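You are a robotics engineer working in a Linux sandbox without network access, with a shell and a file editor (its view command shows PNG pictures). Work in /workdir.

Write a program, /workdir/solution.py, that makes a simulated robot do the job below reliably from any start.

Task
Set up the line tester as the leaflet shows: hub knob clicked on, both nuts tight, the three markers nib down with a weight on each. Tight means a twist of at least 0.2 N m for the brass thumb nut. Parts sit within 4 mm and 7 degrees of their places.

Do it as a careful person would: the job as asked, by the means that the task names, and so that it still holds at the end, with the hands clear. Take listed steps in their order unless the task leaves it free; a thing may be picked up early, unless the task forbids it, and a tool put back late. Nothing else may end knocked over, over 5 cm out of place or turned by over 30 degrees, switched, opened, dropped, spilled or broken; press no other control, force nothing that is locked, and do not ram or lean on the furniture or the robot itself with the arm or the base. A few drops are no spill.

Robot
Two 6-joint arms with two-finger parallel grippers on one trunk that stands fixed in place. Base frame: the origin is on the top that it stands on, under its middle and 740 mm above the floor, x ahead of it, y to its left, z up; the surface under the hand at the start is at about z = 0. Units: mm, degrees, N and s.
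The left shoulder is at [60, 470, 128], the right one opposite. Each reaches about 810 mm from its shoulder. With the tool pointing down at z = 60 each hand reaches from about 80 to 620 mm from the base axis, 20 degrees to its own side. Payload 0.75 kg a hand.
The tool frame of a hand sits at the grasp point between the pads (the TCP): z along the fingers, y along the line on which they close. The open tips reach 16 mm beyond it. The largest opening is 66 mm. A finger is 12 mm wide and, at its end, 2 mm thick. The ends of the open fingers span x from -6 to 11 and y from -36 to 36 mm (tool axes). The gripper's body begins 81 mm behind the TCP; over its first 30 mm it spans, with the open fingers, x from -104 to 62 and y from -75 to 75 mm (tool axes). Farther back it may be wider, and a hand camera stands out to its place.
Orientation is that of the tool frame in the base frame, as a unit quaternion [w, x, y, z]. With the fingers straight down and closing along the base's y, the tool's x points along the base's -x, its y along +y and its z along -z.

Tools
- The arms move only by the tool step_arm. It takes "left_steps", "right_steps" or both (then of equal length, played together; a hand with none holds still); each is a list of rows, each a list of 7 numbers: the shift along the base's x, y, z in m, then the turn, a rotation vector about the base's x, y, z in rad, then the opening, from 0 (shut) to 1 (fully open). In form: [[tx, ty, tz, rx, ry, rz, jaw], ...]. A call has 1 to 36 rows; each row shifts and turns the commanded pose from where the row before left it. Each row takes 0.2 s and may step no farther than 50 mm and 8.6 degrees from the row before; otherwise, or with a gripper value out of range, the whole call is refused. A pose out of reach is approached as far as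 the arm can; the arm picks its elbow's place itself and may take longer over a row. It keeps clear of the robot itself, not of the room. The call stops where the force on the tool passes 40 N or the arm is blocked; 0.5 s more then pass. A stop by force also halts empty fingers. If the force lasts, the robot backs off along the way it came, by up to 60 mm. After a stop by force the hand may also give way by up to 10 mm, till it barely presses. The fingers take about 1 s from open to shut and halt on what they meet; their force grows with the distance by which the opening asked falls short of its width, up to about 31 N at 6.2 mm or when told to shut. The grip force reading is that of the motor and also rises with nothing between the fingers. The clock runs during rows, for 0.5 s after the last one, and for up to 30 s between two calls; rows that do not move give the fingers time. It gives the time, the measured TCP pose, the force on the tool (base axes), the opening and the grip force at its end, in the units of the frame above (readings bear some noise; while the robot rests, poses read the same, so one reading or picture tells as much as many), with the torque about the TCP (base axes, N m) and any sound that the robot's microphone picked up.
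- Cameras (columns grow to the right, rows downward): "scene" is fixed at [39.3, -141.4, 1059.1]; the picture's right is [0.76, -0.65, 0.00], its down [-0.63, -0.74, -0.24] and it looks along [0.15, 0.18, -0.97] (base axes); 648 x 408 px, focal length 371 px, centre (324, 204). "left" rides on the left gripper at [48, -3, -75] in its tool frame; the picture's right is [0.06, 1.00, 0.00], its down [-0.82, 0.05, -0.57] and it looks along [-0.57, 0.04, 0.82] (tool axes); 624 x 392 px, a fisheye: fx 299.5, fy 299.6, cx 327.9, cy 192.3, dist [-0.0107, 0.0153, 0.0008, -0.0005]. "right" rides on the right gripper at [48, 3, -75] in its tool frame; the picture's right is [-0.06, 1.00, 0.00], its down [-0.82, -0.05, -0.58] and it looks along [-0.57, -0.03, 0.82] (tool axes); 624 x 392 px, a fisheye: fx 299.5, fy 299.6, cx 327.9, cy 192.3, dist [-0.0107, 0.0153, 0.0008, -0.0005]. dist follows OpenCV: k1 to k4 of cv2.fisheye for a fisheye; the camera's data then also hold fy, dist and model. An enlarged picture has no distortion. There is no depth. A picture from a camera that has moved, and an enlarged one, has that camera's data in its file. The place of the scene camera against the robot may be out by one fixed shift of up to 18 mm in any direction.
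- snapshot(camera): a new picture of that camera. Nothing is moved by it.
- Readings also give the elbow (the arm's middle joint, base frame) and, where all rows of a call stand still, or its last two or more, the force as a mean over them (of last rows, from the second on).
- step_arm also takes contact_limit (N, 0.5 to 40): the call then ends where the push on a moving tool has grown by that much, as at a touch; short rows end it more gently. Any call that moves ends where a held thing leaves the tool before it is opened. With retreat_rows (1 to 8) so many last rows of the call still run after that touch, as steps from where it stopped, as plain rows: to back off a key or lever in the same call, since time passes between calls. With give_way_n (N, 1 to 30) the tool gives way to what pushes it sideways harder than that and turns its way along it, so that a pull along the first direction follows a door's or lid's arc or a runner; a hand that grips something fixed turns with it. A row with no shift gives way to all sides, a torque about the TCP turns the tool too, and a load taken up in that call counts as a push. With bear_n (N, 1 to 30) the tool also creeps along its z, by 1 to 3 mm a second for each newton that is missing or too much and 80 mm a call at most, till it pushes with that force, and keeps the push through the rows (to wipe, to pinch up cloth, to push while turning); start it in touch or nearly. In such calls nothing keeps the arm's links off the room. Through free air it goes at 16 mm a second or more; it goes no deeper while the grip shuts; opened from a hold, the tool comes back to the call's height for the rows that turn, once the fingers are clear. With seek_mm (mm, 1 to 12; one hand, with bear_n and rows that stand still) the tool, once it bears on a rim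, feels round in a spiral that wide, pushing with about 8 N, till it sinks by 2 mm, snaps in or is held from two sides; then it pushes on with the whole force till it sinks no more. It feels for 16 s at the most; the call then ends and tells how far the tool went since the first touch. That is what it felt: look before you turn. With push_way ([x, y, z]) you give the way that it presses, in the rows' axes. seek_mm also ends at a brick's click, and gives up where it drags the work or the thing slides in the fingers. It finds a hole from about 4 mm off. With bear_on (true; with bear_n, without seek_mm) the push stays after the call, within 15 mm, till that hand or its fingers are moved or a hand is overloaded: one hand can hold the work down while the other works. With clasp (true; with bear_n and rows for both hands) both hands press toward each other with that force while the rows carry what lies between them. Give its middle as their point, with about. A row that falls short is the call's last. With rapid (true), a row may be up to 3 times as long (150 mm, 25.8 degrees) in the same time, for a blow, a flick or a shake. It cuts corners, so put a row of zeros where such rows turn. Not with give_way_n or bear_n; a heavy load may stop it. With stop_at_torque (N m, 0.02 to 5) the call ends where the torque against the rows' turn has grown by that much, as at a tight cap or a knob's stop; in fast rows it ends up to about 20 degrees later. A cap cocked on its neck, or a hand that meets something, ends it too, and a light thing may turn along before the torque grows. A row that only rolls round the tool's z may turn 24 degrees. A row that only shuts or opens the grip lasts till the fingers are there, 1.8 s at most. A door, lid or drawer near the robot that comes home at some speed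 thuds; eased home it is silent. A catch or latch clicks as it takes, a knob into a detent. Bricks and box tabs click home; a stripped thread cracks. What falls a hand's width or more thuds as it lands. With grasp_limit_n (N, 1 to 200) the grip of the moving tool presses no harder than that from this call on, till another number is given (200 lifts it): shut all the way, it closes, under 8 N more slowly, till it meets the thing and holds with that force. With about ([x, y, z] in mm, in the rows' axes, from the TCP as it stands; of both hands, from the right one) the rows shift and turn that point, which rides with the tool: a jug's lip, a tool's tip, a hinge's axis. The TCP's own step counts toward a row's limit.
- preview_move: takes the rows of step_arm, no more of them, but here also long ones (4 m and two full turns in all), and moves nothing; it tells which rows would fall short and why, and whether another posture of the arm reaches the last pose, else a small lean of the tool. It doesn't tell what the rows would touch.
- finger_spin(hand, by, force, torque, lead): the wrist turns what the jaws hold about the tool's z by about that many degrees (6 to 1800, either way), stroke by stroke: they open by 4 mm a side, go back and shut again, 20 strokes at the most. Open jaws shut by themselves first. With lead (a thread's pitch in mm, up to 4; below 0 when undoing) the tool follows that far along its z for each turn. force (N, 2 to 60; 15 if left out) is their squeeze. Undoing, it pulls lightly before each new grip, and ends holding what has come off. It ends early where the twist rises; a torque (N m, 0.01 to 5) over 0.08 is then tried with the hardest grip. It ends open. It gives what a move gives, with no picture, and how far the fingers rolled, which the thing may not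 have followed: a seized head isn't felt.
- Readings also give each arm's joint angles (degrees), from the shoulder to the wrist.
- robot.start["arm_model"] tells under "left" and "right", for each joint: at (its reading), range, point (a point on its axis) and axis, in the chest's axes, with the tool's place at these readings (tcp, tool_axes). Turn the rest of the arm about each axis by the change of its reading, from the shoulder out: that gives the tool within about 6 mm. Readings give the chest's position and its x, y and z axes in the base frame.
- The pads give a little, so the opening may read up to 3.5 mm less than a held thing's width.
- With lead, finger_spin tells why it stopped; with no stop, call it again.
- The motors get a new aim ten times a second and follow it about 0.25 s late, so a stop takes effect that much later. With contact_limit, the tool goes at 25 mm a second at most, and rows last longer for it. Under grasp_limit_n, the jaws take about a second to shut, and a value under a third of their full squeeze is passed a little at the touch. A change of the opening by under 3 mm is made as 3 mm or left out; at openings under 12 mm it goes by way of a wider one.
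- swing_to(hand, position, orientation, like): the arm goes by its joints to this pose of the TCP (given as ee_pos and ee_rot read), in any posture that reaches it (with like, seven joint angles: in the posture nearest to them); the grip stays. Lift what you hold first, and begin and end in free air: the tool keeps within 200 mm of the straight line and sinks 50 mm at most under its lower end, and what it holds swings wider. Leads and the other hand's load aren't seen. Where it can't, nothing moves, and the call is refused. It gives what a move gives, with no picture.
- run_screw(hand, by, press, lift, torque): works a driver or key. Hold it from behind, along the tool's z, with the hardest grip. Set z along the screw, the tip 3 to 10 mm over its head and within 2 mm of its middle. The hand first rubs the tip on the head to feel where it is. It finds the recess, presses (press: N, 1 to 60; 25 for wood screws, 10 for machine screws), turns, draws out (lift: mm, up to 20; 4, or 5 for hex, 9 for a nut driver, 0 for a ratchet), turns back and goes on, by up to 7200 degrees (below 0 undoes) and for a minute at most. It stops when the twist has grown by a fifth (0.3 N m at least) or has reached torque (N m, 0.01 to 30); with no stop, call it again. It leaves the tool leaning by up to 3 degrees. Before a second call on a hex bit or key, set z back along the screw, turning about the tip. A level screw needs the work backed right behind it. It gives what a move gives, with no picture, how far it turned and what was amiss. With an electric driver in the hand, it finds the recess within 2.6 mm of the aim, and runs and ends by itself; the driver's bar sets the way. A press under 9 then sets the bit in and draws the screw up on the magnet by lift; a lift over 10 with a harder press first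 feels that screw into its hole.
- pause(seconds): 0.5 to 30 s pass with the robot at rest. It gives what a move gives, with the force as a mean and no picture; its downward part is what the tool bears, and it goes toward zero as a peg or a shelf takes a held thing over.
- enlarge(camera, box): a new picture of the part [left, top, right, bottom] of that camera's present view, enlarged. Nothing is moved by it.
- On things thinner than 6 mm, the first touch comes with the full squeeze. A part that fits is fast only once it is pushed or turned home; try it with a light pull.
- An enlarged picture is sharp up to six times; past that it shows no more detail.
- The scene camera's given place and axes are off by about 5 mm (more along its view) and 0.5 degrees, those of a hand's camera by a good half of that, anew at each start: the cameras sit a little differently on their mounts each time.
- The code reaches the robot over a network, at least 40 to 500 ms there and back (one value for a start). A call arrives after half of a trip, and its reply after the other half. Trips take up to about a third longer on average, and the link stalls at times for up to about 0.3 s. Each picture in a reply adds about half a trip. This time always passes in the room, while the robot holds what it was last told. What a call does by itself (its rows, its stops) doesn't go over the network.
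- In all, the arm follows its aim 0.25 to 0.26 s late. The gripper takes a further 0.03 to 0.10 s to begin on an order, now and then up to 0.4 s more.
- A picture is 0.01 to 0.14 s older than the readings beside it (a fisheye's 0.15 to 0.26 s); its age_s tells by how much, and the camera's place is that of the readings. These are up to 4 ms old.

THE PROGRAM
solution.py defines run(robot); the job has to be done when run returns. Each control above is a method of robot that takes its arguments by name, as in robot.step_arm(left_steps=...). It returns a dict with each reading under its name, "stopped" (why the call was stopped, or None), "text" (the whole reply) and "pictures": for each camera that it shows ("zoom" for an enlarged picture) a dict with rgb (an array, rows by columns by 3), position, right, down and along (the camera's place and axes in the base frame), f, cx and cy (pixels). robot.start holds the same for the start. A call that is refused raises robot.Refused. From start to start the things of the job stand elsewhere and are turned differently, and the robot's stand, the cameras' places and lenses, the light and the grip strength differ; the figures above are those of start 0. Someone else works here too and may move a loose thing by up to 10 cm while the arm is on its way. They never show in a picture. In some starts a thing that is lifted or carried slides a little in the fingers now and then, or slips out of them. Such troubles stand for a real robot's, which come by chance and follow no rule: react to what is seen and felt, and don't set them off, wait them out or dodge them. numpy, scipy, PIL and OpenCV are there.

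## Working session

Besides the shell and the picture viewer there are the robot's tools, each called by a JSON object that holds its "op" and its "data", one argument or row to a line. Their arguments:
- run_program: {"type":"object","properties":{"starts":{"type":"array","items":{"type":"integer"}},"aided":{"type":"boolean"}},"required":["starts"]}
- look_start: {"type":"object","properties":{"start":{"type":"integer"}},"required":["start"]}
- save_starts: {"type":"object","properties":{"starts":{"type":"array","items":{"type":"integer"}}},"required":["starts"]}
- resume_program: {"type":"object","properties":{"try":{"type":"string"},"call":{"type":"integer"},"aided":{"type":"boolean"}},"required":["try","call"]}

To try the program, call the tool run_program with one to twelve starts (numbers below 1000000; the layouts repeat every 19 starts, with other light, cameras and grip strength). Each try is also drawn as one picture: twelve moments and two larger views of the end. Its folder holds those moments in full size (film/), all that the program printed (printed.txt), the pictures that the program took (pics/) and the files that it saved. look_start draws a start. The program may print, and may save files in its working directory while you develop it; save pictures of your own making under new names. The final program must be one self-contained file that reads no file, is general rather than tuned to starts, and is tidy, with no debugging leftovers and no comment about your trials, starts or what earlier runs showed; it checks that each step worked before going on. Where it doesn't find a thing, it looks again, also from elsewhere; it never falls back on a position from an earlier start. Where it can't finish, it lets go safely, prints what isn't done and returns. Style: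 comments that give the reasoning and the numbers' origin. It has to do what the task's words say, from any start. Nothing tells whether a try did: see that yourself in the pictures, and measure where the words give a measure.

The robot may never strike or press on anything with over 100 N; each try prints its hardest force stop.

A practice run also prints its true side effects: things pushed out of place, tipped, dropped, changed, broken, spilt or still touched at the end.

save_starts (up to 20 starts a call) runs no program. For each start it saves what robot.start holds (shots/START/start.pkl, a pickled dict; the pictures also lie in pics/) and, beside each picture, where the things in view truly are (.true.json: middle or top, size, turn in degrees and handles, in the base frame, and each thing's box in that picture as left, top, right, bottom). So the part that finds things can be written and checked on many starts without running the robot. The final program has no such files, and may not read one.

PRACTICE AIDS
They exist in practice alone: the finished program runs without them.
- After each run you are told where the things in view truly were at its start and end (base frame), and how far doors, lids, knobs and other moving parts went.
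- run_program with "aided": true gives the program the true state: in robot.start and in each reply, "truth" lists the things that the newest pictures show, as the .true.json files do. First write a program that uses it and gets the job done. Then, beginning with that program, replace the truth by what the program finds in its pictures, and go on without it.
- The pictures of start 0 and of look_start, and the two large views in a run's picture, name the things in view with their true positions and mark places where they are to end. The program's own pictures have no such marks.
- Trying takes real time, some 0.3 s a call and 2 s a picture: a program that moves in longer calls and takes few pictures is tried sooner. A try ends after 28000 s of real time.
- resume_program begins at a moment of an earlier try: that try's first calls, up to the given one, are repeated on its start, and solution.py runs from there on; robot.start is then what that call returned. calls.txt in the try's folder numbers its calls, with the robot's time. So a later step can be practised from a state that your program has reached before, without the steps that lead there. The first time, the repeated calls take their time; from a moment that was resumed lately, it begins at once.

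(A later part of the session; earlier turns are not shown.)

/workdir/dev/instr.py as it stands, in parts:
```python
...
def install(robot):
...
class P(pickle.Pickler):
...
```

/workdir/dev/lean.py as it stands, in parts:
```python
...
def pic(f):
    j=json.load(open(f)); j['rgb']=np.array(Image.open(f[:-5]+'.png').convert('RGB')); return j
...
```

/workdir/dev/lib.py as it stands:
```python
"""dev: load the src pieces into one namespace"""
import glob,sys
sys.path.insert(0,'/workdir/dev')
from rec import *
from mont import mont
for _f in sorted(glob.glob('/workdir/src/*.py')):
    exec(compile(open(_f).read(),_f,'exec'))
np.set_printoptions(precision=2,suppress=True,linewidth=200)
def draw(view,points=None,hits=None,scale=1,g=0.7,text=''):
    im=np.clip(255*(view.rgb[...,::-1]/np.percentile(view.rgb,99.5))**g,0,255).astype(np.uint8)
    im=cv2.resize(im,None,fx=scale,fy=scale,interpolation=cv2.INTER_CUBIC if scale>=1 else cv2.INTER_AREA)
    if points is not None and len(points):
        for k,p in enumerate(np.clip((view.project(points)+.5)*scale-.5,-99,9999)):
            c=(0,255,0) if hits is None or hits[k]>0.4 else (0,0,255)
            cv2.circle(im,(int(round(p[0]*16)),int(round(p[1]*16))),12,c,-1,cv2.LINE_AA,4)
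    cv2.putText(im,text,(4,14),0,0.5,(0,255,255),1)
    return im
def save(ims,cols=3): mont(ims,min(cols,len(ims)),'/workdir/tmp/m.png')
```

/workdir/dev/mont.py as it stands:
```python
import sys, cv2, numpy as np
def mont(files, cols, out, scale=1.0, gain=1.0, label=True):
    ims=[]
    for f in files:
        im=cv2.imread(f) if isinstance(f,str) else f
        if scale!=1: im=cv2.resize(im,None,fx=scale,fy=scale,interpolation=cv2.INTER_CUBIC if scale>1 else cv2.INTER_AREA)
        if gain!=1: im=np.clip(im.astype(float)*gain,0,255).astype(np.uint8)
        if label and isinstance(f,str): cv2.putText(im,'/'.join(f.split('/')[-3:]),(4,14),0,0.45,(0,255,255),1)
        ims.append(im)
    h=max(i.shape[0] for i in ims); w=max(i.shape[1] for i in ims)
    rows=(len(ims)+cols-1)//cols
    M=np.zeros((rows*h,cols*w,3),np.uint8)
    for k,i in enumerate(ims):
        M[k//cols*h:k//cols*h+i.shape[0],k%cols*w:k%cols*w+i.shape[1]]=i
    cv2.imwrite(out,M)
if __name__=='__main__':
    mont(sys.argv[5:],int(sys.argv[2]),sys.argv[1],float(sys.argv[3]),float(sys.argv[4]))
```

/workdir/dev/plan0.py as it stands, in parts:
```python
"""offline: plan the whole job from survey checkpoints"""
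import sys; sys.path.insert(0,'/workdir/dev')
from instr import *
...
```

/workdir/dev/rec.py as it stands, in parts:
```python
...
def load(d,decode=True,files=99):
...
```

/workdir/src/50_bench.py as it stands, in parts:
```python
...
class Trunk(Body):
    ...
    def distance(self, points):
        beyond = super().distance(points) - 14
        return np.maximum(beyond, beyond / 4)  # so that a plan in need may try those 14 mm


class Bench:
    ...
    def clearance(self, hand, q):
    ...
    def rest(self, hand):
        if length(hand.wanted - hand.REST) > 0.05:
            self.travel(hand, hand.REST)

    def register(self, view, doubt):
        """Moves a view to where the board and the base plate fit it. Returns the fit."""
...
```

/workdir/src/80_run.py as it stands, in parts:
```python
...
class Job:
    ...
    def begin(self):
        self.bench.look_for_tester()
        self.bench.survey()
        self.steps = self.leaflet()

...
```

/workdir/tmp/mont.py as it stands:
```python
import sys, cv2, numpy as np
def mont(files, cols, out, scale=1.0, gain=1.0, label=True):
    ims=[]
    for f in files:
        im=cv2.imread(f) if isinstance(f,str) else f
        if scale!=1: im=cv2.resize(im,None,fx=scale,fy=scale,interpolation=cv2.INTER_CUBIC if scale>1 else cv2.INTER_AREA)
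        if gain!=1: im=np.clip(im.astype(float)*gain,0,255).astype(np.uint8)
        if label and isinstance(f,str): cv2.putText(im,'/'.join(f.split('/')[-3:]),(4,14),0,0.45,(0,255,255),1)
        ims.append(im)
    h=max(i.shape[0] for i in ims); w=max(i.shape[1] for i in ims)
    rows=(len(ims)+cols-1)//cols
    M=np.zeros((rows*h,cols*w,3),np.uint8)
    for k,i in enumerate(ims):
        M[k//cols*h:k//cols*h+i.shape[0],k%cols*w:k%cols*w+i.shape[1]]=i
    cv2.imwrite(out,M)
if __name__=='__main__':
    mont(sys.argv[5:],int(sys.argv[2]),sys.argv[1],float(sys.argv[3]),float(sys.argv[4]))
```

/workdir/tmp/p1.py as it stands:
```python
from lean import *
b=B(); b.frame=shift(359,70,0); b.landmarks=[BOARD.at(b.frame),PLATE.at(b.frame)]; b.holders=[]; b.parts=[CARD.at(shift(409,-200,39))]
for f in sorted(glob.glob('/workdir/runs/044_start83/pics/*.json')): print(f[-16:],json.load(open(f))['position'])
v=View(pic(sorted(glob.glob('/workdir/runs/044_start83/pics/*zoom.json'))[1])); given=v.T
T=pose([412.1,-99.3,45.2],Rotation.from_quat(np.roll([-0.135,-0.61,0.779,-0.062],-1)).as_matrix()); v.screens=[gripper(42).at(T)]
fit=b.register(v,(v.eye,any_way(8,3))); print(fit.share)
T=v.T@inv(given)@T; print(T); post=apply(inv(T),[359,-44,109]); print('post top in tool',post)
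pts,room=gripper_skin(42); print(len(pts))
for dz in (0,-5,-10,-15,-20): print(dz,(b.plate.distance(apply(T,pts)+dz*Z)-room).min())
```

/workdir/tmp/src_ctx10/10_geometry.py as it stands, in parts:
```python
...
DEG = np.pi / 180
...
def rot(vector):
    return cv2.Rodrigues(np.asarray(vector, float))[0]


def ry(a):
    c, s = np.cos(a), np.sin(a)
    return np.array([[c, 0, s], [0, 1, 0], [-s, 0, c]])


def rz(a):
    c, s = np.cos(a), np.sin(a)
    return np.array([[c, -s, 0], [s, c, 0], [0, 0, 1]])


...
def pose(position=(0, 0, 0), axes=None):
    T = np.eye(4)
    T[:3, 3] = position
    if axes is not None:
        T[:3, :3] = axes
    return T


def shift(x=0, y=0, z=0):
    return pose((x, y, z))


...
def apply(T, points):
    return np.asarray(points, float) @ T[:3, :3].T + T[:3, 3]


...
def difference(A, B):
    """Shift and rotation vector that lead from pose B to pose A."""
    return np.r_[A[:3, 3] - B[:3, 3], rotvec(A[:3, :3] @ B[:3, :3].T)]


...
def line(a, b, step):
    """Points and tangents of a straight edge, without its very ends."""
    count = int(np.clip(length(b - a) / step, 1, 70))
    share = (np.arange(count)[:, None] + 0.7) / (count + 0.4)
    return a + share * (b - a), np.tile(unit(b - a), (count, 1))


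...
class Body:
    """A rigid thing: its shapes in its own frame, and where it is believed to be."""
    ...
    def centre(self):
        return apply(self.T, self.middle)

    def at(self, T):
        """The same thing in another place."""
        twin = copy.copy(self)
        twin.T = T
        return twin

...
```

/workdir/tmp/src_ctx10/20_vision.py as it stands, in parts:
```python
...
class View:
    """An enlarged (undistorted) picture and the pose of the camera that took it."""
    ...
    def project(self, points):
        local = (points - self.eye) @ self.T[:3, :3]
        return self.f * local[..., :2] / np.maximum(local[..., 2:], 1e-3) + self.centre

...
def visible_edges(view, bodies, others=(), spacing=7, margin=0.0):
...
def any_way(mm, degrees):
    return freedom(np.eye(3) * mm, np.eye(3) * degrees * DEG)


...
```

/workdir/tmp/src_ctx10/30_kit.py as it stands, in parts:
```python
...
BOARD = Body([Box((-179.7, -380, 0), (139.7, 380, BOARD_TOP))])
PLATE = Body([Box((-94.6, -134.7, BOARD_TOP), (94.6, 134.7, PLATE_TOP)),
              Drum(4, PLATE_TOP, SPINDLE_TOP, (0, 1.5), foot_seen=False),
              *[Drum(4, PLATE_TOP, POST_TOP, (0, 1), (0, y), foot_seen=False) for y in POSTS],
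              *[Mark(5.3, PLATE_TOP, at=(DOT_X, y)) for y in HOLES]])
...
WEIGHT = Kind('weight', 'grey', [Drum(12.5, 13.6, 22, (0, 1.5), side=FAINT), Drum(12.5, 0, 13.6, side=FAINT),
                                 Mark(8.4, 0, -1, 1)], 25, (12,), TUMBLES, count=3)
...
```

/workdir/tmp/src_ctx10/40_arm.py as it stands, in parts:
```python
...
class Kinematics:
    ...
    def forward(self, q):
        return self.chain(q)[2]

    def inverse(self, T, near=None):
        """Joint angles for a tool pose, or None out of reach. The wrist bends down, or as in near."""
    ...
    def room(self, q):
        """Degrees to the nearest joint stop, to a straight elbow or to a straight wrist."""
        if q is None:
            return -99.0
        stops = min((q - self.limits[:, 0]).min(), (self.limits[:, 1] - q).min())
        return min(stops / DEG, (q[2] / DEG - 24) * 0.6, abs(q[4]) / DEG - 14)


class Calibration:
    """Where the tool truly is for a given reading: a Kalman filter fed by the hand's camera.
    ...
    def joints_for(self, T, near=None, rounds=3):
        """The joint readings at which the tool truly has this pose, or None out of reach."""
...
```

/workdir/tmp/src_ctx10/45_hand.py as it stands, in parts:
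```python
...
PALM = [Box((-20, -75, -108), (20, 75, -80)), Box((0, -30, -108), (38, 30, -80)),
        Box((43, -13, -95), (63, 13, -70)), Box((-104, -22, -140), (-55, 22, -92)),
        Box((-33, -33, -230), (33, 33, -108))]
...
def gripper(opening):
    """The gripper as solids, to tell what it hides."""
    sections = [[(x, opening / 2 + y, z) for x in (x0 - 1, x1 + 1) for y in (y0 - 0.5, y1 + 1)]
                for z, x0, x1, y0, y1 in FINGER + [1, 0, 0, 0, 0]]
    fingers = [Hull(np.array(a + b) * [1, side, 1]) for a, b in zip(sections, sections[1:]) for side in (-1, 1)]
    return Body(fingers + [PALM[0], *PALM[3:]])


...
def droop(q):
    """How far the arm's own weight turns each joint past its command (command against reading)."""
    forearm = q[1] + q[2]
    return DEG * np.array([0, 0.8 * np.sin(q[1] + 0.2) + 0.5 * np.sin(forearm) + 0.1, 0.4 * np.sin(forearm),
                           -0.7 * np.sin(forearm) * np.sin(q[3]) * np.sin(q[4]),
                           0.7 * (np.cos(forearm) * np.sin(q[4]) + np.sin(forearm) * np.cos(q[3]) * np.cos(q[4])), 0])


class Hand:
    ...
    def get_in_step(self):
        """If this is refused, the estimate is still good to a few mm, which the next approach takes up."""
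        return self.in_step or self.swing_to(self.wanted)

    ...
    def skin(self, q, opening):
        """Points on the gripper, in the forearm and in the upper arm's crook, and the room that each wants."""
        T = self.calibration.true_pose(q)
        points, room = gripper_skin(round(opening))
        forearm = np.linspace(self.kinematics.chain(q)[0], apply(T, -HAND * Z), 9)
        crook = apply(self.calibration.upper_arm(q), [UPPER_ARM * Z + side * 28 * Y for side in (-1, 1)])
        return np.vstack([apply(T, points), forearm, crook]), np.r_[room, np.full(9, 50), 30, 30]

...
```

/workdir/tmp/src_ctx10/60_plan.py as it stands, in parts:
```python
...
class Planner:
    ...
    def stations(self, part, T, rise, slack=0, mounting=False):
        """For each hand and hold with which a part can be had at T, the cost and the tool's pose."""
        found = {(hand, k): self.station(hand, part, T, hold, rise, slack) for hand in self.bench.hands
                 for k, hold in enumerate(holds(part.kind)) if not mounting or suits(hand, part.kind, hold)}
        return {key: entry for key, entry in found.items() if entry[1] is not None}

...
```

```bash
cd /workdir && cat >> tmp/p1.py <<'E'
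ims=[]
for f in sorted(glob.glob('/workdir/runs/044_start83/pics/*zoom.json'))[2:]:
    v=View(pic(f)); v.screens=[gripper(42).at(T)]
    b.landmarks=[BOARD.at(b.frame),PLATE.at(b.frame)]; fit=b.register(v,(v.eye,any_way(8,3))); print(fit and fit.share)
    im=draw(v,visible_edges(v,b.landmarks)[0],scale=2,g=.45)
    for box in PALM:
        c=box.hulls[0]; p=(v.project(apply(T,c))*2+.5).round().astype(int)
        for i,j in itertools.combinations(range(8),2):
            if (c[i]!=c[j]).sum()==1: cv2.line(im,tuple(map(int,p[i])),tuple(map(int,p[j])),(0,0,255),1)
    ims.append(im[350:1200,250:1000])
cv2.imwrite('/workdir/tmp/m.png',np.hstack(ims))
E
dev/py tmp/p1.py | tail -2
```

```text
0.8128593175163124
0.7555336974227902
```

View /workdir/tmp/m.png

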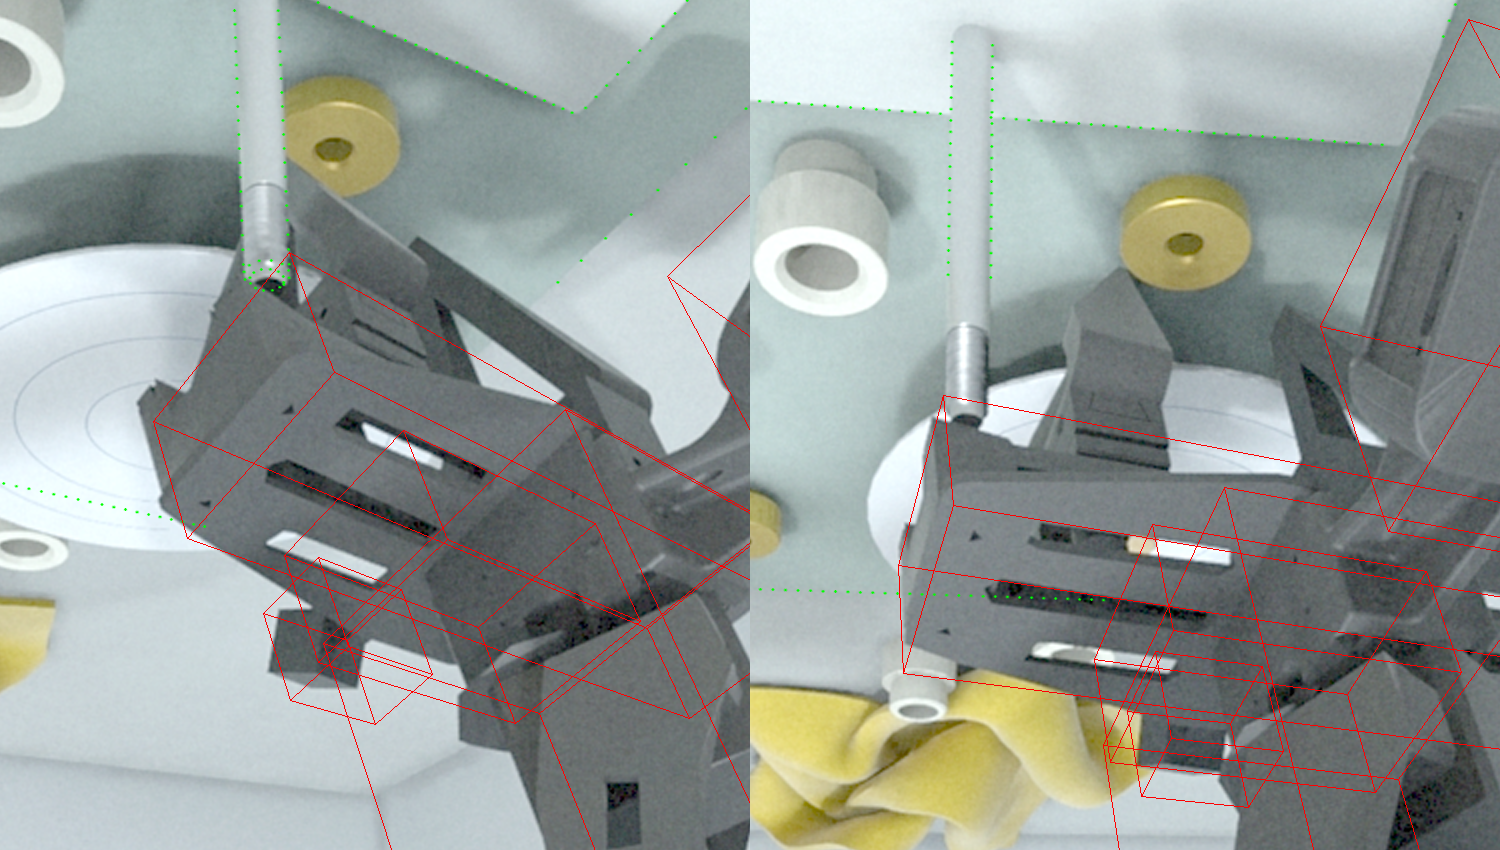

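```bash
cd /workdir; cat dev/devsol.py dev/plan0.py; ls runs/*/ck_0.pkl | tr '\n' ' '; cat > solution.py <<'E'
import sys; sys.path.insert(0,'/workdir/dev')
import instr, lib
from lib import *
def run(robot):
    rb=instr.install(robot); job=lib.Job(rb); job.begin(); b=job.bench; P=job.fitter.planner; L=b.hands[1]
    w=[p for p in b.parts if p.kind is WEIGHT and p.centre[0]<175]
    if not w: return
    w=w[0]; print(w.centre,L.kinematics.shoulder,L.calibration.state[:14]/Calibration.DOUBT[:14],L.kinematics.limits.T/DEG)
    b.rest(L); L.get_in_step(); seen=[]
    st=sorted([e for k,e in P.stations(w,w.T,35).items() if k[0] is L],key=lambda e:e[0])
    for cost,tool in st[:16]:
        qs=[L.joints_for(shift(z=z)@tool,L.REST) if L.kinematics.room(L.calibration.joints_for(shift(z=z)@tool,L.REST))>-3 else None for z in (80,45,20,0)]
        qs=[q for q in qs if q is not None]; qs=[L.REST+(qs[0]-L.REST)*s for s in np.arange(1,8)/8]+qs
        rows=[];c=L.command
        for q in qs:
            T=L.kinematics.forward(q-droop(q)); rows.append([*map(float,difference(T,c)*[1e-3,1e-3,1e-3,1,1,1]),35/66]); c=T
        try: t=robot.preview_move(left_steps=rows)['text']
        except robot.Refused as e: t=str(e)
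        print('%.1f'%cost,np.round(qs[-1]/DEG).astype(int),'cl %.0f'%b.clearance(L,qs[-3]),len(rows),t[:260].replace('\n',' '))
E
```

```text
import sys; sys.path.insert(0,'/workdir/dev')
import instr, lib, time, resource
def run(robot):
    lib.run(instr.install(robot)); instr.log('cpu',time.process_time(),'MB',resource.getrusage(0).ru_maxrss//1000)
"""offline: plan the whole job from survey checkpoints"""
import sys; sys.path.insert(0,'/workdir/dev')
from instr import *
from multiprocessing import Pool
def drawn(job,part,leg):
    h=leg[0]; part.T=leg[2]@leg[1]; h.part,h.hold,h.source,h.taken_at,h.width=part,leg[1],part.T,leg[2],span(part,leg[1]); w=h.wanted
    h.wanted=h.joints_for(leg[2],h.REST); h.glide=lambda *a,**k:None; job.fitter.draw_out(h); h.part=None; h.wanted=w
    d=(h.source-part.T)[:2,3]
    return '<OUT%s>'%d.round().astype(int) if d.any() else ''
def margin(job,part,leg,rise):
    h=leg[0]; P=job.fitter.planner; t=P.station(h,part,leg[3],leg[1],rise,1)[1]
    if t is None: return '!!'
    q2=min(h.calibration.joints_for(shift(z=r)@T,h.REST)[2] for T,r in((t,rise),(leg[2],35)))/DEG
    bad=[a for a in(-4,4) if P.station(h,part,leg[3],twist(np.r_[0,0,0,0,a*DEG,0],PAD)@leg[1],rise,5)[1] is None]
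    return ('e%d'%q2 if q2<45 else '')+('!%s'%bad if bad else '')
def go(d):
    job=restore(d+'/ck_0.pkl'); B=job.bench; P=job.fitter.planner; job.steps=job.leaflet(); out=[]
    for st in job.steps:
        seat=job.seat(st); loose=[p for p in B.parts if p.kind is st.kind and not p.mounted]
        if not loose: part=st.kind.at(seat); B.parts.append(part); out.append('none')
        else:
          part=min(loose,key=lambda p:length(p.centre-seat[:3,3])); s=part.name.split()[-1][:4]+':'
          if part.kind is CARD: s+='%.0f'%P.card_leg(part,seat)[0]
          else:
            for _ in range(5):
                for sl in (0,2,4):
                    c,*leg=P.first_leg(part,seat,st.depth+20,sl)
                    if c<np.inf: break
                    s+='~'
                if c==np.inf: s+='FAIL'; break
                s+='%s%d/%d(%.0f)'%(leg[0].side[0],angle(leg[1][:3,2],-Z)/DEG+.5,180.5-tilt(leg[2]),c); s+=drawn(job,part,leg)+margin(job,part,leg,st.depth+20 if leg[3] is seat else 35); part.T=leg[3]
                if leg[3] is seat: break
          out.append(s)
        part.T=seat; part.mounted=True; st.part=part
    return d[5:]+' '+' '.join(out)
if __name__=='__main__':
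    for r in Pool(2).imap(go,sys.argv[1:]): print(r)
runs/011_start11/ck_0.pkl runs/011_start2/ck_0.pkl runs/014_start0/ck_0.pkl runs/014_start1/ck_0.pkl runs/014_start13/ck_0.pkl runs/014_start2/ck_0.pkl runs/014_start3/ck_0.pkl runs/014_start4/ck_0.pkl runs/015_start0/ck_0.pkl runs/015_start13/ck_0.pkl runs/015_start2/ck_0.pkl runs/015_start3/ck_0.pkl runs/015_start6/ck_0.pkl runs/015_start9/ck_0.pkl runs/016_start10/ck_0.pkl runs/016_start15/ck_0.pkl runs/016_start5/ck_0.pkl runs/016_start8/ck_0.pkl runs/017_start15/ck_0.pkl runs/017_start3/ck_0.pkl runs/017_start8/ck_0.pkl runs/017_start9/ck_0.pkl runs/018_start12/ck_0.pkl runs/018_start16/ck_0.pkl runs/018_start3/ck_0.pkl runs/018_start9/ck_0.pkl runs/019_start20/ck_0.pkl runs/019_start25/ck_0.pkl runs/019_start28/ck_0.pkl runs/019_start35/ck_0.pkl runs/020_start21/ck_0.pkl runs/020_start23/ck_0.pkl runs/020_start26/ck_0.pkl runs/020_start30/ck_0.pkl runs/020_start32/ck_0.pkl runs/020_start33/ck_0.pkl runs/020_start36/ck_0.pkl runs/020_start37/ck_0.pkl runs/023_start26/ck_0.pkl runs/023_start30/ck_0.pkl runs/023_start33/ck_0.pkl runs/023_start37/ck_0.pkl runs/027_start22/ck_0.pkl runs/027_start27/ck_0.pkl runs/027_start31/ck_0.pkl runs/027_start34/ck_0.pkl runs/036_start0/ck_0.pkl runs/036_start32/ck_0.pkl runs/036_start42/ck_0.pkl runs/036_start45/ck_0.pkl 
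```

{"op": "run_program", "data": {
  "starts": [76,83],
  "aided": true
}}

```text
start 76: the program ran to its end; ended at 321 s after 142 calls; force stops 0; side effects: none; picture: runs/045_start76/film.png
truly, at the start (base frame, mm): bearing ring middle [334.0, -381.0, 13.0], turned -11.0 degrees; black turntable middle [401.0, 240.0, 24.0], turned -90.0 degrees; round test card middle [409.0, -300.0, 40.0], turned -90.0 degrees; spacer sleeve middle [273.0, 135.0, 38.0], turned 64.0 degrees; spacer sleeve middle [396.0, -194.0, 38.0], turned -177.0 degrees; yellow bridge middle [209.0, -30.0, 25.0], turned -90.0 degrees; guide bush middle [265.0, -323.0, 23.0], turned 3.0 degrees; black sample marker middle [268.0, 245.0, 82.0], turned -90.0 degrees; steel weight middle [203.0, 284.0, 20.0], turned -105.0 degrees; guide bush middle [302.0, -216.0, 23.0], turned 174.0 degrees; blue sample marker middle [268.0, 186.0, 82.0], turned -90.0 degrees; steel weight middle [151.0, 343.0, 12.0], turned -88.0 degrees; guide bush middle [242.0, -267.0, 23.0], turned -123.0 degrees; red sample marker middle [268.0, 305.0, 82.0], turned -90.0 degrees; steel weight middle [260.0, 362.0, 13.0], turned 178.0 degrees; red hub knob middle [224.0, -372.0, 21.0], turned -117.0 degrees
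truly, at the end (base frame, mm): bearing ring middle [334.0, -381.0, 13.0], turned -11.0 degrees; black turntable middle [401.0, 240.0, 24.0], turned -90.0 degrees; round test card middle [409.0, -300.0, 40.0], turned -90.0 degrees; spacer sleeve middle [273.0, 135.0, 38.0], turned 64.0 degrees; spacer sleeve middle [396.0, -194.0, 38.0], turned -177.0 degrees; yellow bridge middle [209.0, -30.0, 25.0], turned -90.0 degrees; guide bush middle [265.0, -323.0, 23.0], turned 3.0 degrees; black sample marker middle [268.0, 245.0, 82.0], turned -90.0 degrees; steel weight middle [203.0, 284.0, 20.0], turned -105.0 degrees; guide bush middle [302.0, -216.0, 23.0], turned 174.0 degrees; blue sample marker middle [268.0, 186.0, 82.0], turned -90.0 degrees; steel weight middle [151.0, 343.0, 12.0], turned -88.0 degrees; guide bush middle [242.0, -267.0, 23.0], turned -123.0 degrees; red sample marker middle [268.0, 305.0, 82.0], turned -90.0 degrees; steel weight middle [260.0, 362.0, 13.0], turned 178.0 degrees; red hub knob middle [224.0, -372.0, 21.0], turned -117.0 degrees
[160.1  329.05  12.14] [ 60. 470. 128.] [-0.02 -0.03  0.11 -0.24  0.1  -0.77 -0.14 -0.34  0.1   0.1  -0.97  1.06 -1.31  0.19] [[-175. -104.    2. -175. -105. -175.]
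 [ 175.   70.  178.  175.  126.  175.]]
2.3 [-39 -10 150 -15  57 152] cl 8 11 left hand would fall short: row 10, 11 (row 10: the arm would meet the robot's body; short by 26.0 mm and 0.0 degrees; no clear posture reaches the last pose from here; it does with the tool turned by [14.0, 0.0, -5.0] degrees about the base axes)
2.9 [-45 -16 153  -9  50 -39] cl 4 11 left hand would fall short: row 9, 10, 11 (row 9: the arm would meet the robot's body; short by 3.0 mm and 0.0 degrees; no clear posture reaches the last pose from here; it does with the tool turned by [11.0, 10.0, -2.0] degrees about the base axes)
4.2 [-38  -9 149 -14  56 -28] cl 4 11 left hand would fall short: row 10, 11 (row 10: the arm would meet the robot's body; short by 19.0 mm and 0.0 degrees; no clear posture reaches the last pose from here; it does with the tool turned by [0.0, 15.0, 0.0] degrees about the base axes)
4.7 [-65 -11 149   8  56 110] cl 10 11 left hand would fall short: row 10, 11 (row 10: the arm would meet the robot's body; short by 7.0 mm and 0.0 degrees; no clear posture reaches the last pose from here; it does with the tool turned by [15.0, 0.0, 0.0] degrees about the base axes)
6.5 [-64 -10 149   8  55  21] cl 22 11 every row is in reach
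7.6 [ -63  -11  150    8   55 -158] cl 19 11 every row is in reach

start 83: the program ran to its end; ended at 459 s after 243 calls; force stops 0; side effects: none; picture: runs/045_start83/film.png
truly, at the start (base frame, mm): 
truly, at the end (base frame, mm):
```

```bash
cd /workdir && cat > solution.py <<'E'
import sys; sys.path.insert(0,'/workdir/dev')
from lib import *
def run(robot):
    b=Bench(robot); rng=np.random.default_rng(1); out=[]
    for h in b.hands: b.rest(h); h.get_in_step()
    while len(out)<500:
        h=b.hands[len(out)%2]; s=1 if h.side=='right' else -1
        a=s*rng.uniform(-15,110)*DEG; r=rng.uniform(125,230)
        p=h.kinematics.shoulder*[1,1,0]+[r*np.cos(a),r*np.sin(a),rng.uniform(18,70)]
        d=rng.uniform(0,2*np.pi); T=pose(p,rot(rng.uniform(0,35)*DEG*np.array([np.cos(d),np.sin(d),0]))@rz(rng.uniform(0,7))@ry(np.pi))
        q=h.kinematics.inverse(T,h.REST)
        if h.kinematics.room(q)<3: continue
        pts,room=h.skin(q,35); gap=min((Body.distance(o,pts)-room).min() for o in b.furniture[2:])
        if not -12<gap<45: continue
        qs=[h.REST+(q-h.REST)*k for k in np.arange(1,7)/6]; rows=[]; c=h.command
        for q_ in qs:
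            T_=h.kinematics.forward(q_); rows.append([*map(float,difference(T_,c)*[1e-3,1e-3,1e-3,1,1,1]),35/66]); c=T_
        try: t=robot.preview_move(**{h.side+'_steps':rows})['text']
        except robot.Refused as e: t='REFUSED '+str(e)
        out.append((h.side,q,gap,t))
    pickle.dump(out,open('/workdir/tmp/prev.pkl','wb'))
E
```

```text
(no output)
```

{"op": "run_program", "data": {
  "starts": [76],
  "aided": true
}}

```text
start 76: the program ran to its end; ended at 182 s after 505 calls; force stops 0; side effects: none; picture: runs/046_start76/film.png
truly, at the start (base frame, mm): bearing ring middle [334.0, -381.0, 13.0], turned -11.0 degrees; black turntable middle [401.0, 240.0, 24.0], turned -90.0 degrees; round test card middle [409.0, -300.0, 40.0], turned -90.0 degrees; spacer sleeve middle [273.0, 135.0, 38.0], turned 64.0 degrees; spacer sleeve middle [396.0, -194.0, 38.0], turned -177.0 degrees; yellow bridge middle [209.0, -30.0, 25.0], turned -90.0 degrees; guide bush middle [265.0, -323.0, 23.0], turned 3.0 degrees; black sample marker middle [268.0, 245.0, 82.0], turned -90.0 degrees; steel weight middle [203.0, 284.0, 20.0], turned -105.0 degrees; guide bush middle [302.0, -216.0, 23.0], turned 174.0 degrees; blue sample marker middle [268.0, 186.0, 82.0], turned -90.0 degrees; steel weight middle [151.0, 343.0, 12.0], turned -88.0 degrees; guide bush middle [242.0, -267.0, 23.0], turned -123.0 degrees; red sample marker middle [268.0, 305.0, 82.0], turned -90.0 degrees; steel weight middle [260.0, 362.0, 13.0], turned 178.0 degrees; red hub knob middle [224.0, -372.0, 21.0], turned -117.0 degrees
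truly, at the end (base frame, mm): bearing ring middle [334.0, -381.0, 13.0], turned -11.0 degrees; black turntable middle [401.0, 240.0, 24.0], turned -90.0 degrees; round test card middle [409.0, -300.0, 40.0], turned -90.0 degrees; spacer sleeve middle [273.0, 135.0, 38.0], turned 64.0 degrees; spacer sleeve middle [396.0, -194.0, 38.0], turned -177.0 degrees; yellow bridge middle [209.0, -30.0, 25.0], turned -90.0 degrees; guide bush middle [265.0, -323.0, 23.0], turned 3.0 degrees; black sample marker middle [268.0, 245.0, 82.0], turned -90.0 degrees; steel weight middle [203.0, 284.0, 20.0], turned -105.0 degrees; guide bush middle [302.0, -216.0, 23.0], turned 174.0 degrees; blue sample marker middle [268.0, 186.0, 82.0], turned -90.0 degrees; steel weight middle [151.0, 343.0, 12.0], turned -88.0 degrees; guide bush middle [242.0, -267.0, 23.0], turned -123.0 degrees; red sample marker middle [268.0, 305.0, 82.0], turned -90.0 degrees; steel weight middle [260.0, 362.0, 13.0], turned 178.0 degrees; red hub knob middle [224.0, -372.0, 21.0], turned -117.0 degrees
```

```bash
cd /workdir && cp tmp/solution_041.py solution.py && cat > tmp/p2.py <<'E'
from lib import *
D=pickle.load(open('/workdir/tmp/prev.pkl','rb'))
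print(collections.Counter(re.sub(r'[-\d.]+(, )?','',t)[:150] for *_,t in D).most_common(8))
for lo in range(-12,45,5):
    s=[('in reach' in t) for _,_,g,t in D if lo<=g<lo+5]; print(lo,len(s),sum(s))
E
dev/py tmp/p2.py
```

```text
[('every row is in reach', 346), ("left hand would fall short: row  (row : the arm would meet the robot's body; short by  mm and  degrees; no clear posture reaches the last pose from he", 85), ("right hand would fall short: row  (row : the arm would meet the robot's body; short by  mm and  degrees; no clear posture reaches the last pose from h", 69)]
-12 40 12
-7 49 9
-2 44 12
3 49 23
8 53 36
13 57 48
18 36 35
23 48 47
28 36 36
33 44 44
38 31 31
43 13 13
```

```bash
cd /workdir && ls && cmp solution.py tmp/solution_041.py && echo same && wc -l solution.py src/* && ls runs | tail -20
```

```text
dev
pics
runs
shots
solution.py
src
start0
tmp
same
  2404 solution.py
   264 src/10_geometry.py
   213 src/20_vision.py
    86 src/30_kit.py
   148 src/40_arm.py
   259 src/45_hand.py
   142 src/48_search.py
   485 src/50_bench.py
   173 src/60_plan.py
   414 src/70_job.py
   203 src/80_run.py
  4791 total
038_start52
038_start53
039_start50
040_start50
041_start54
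041_start55
041_start56
041_start58
042_start59
042_start60
042_start61
042_start62
043_start67
043_start70
043_start76
043_start83
044_start83
045_start76
045_start83
046_start76
```

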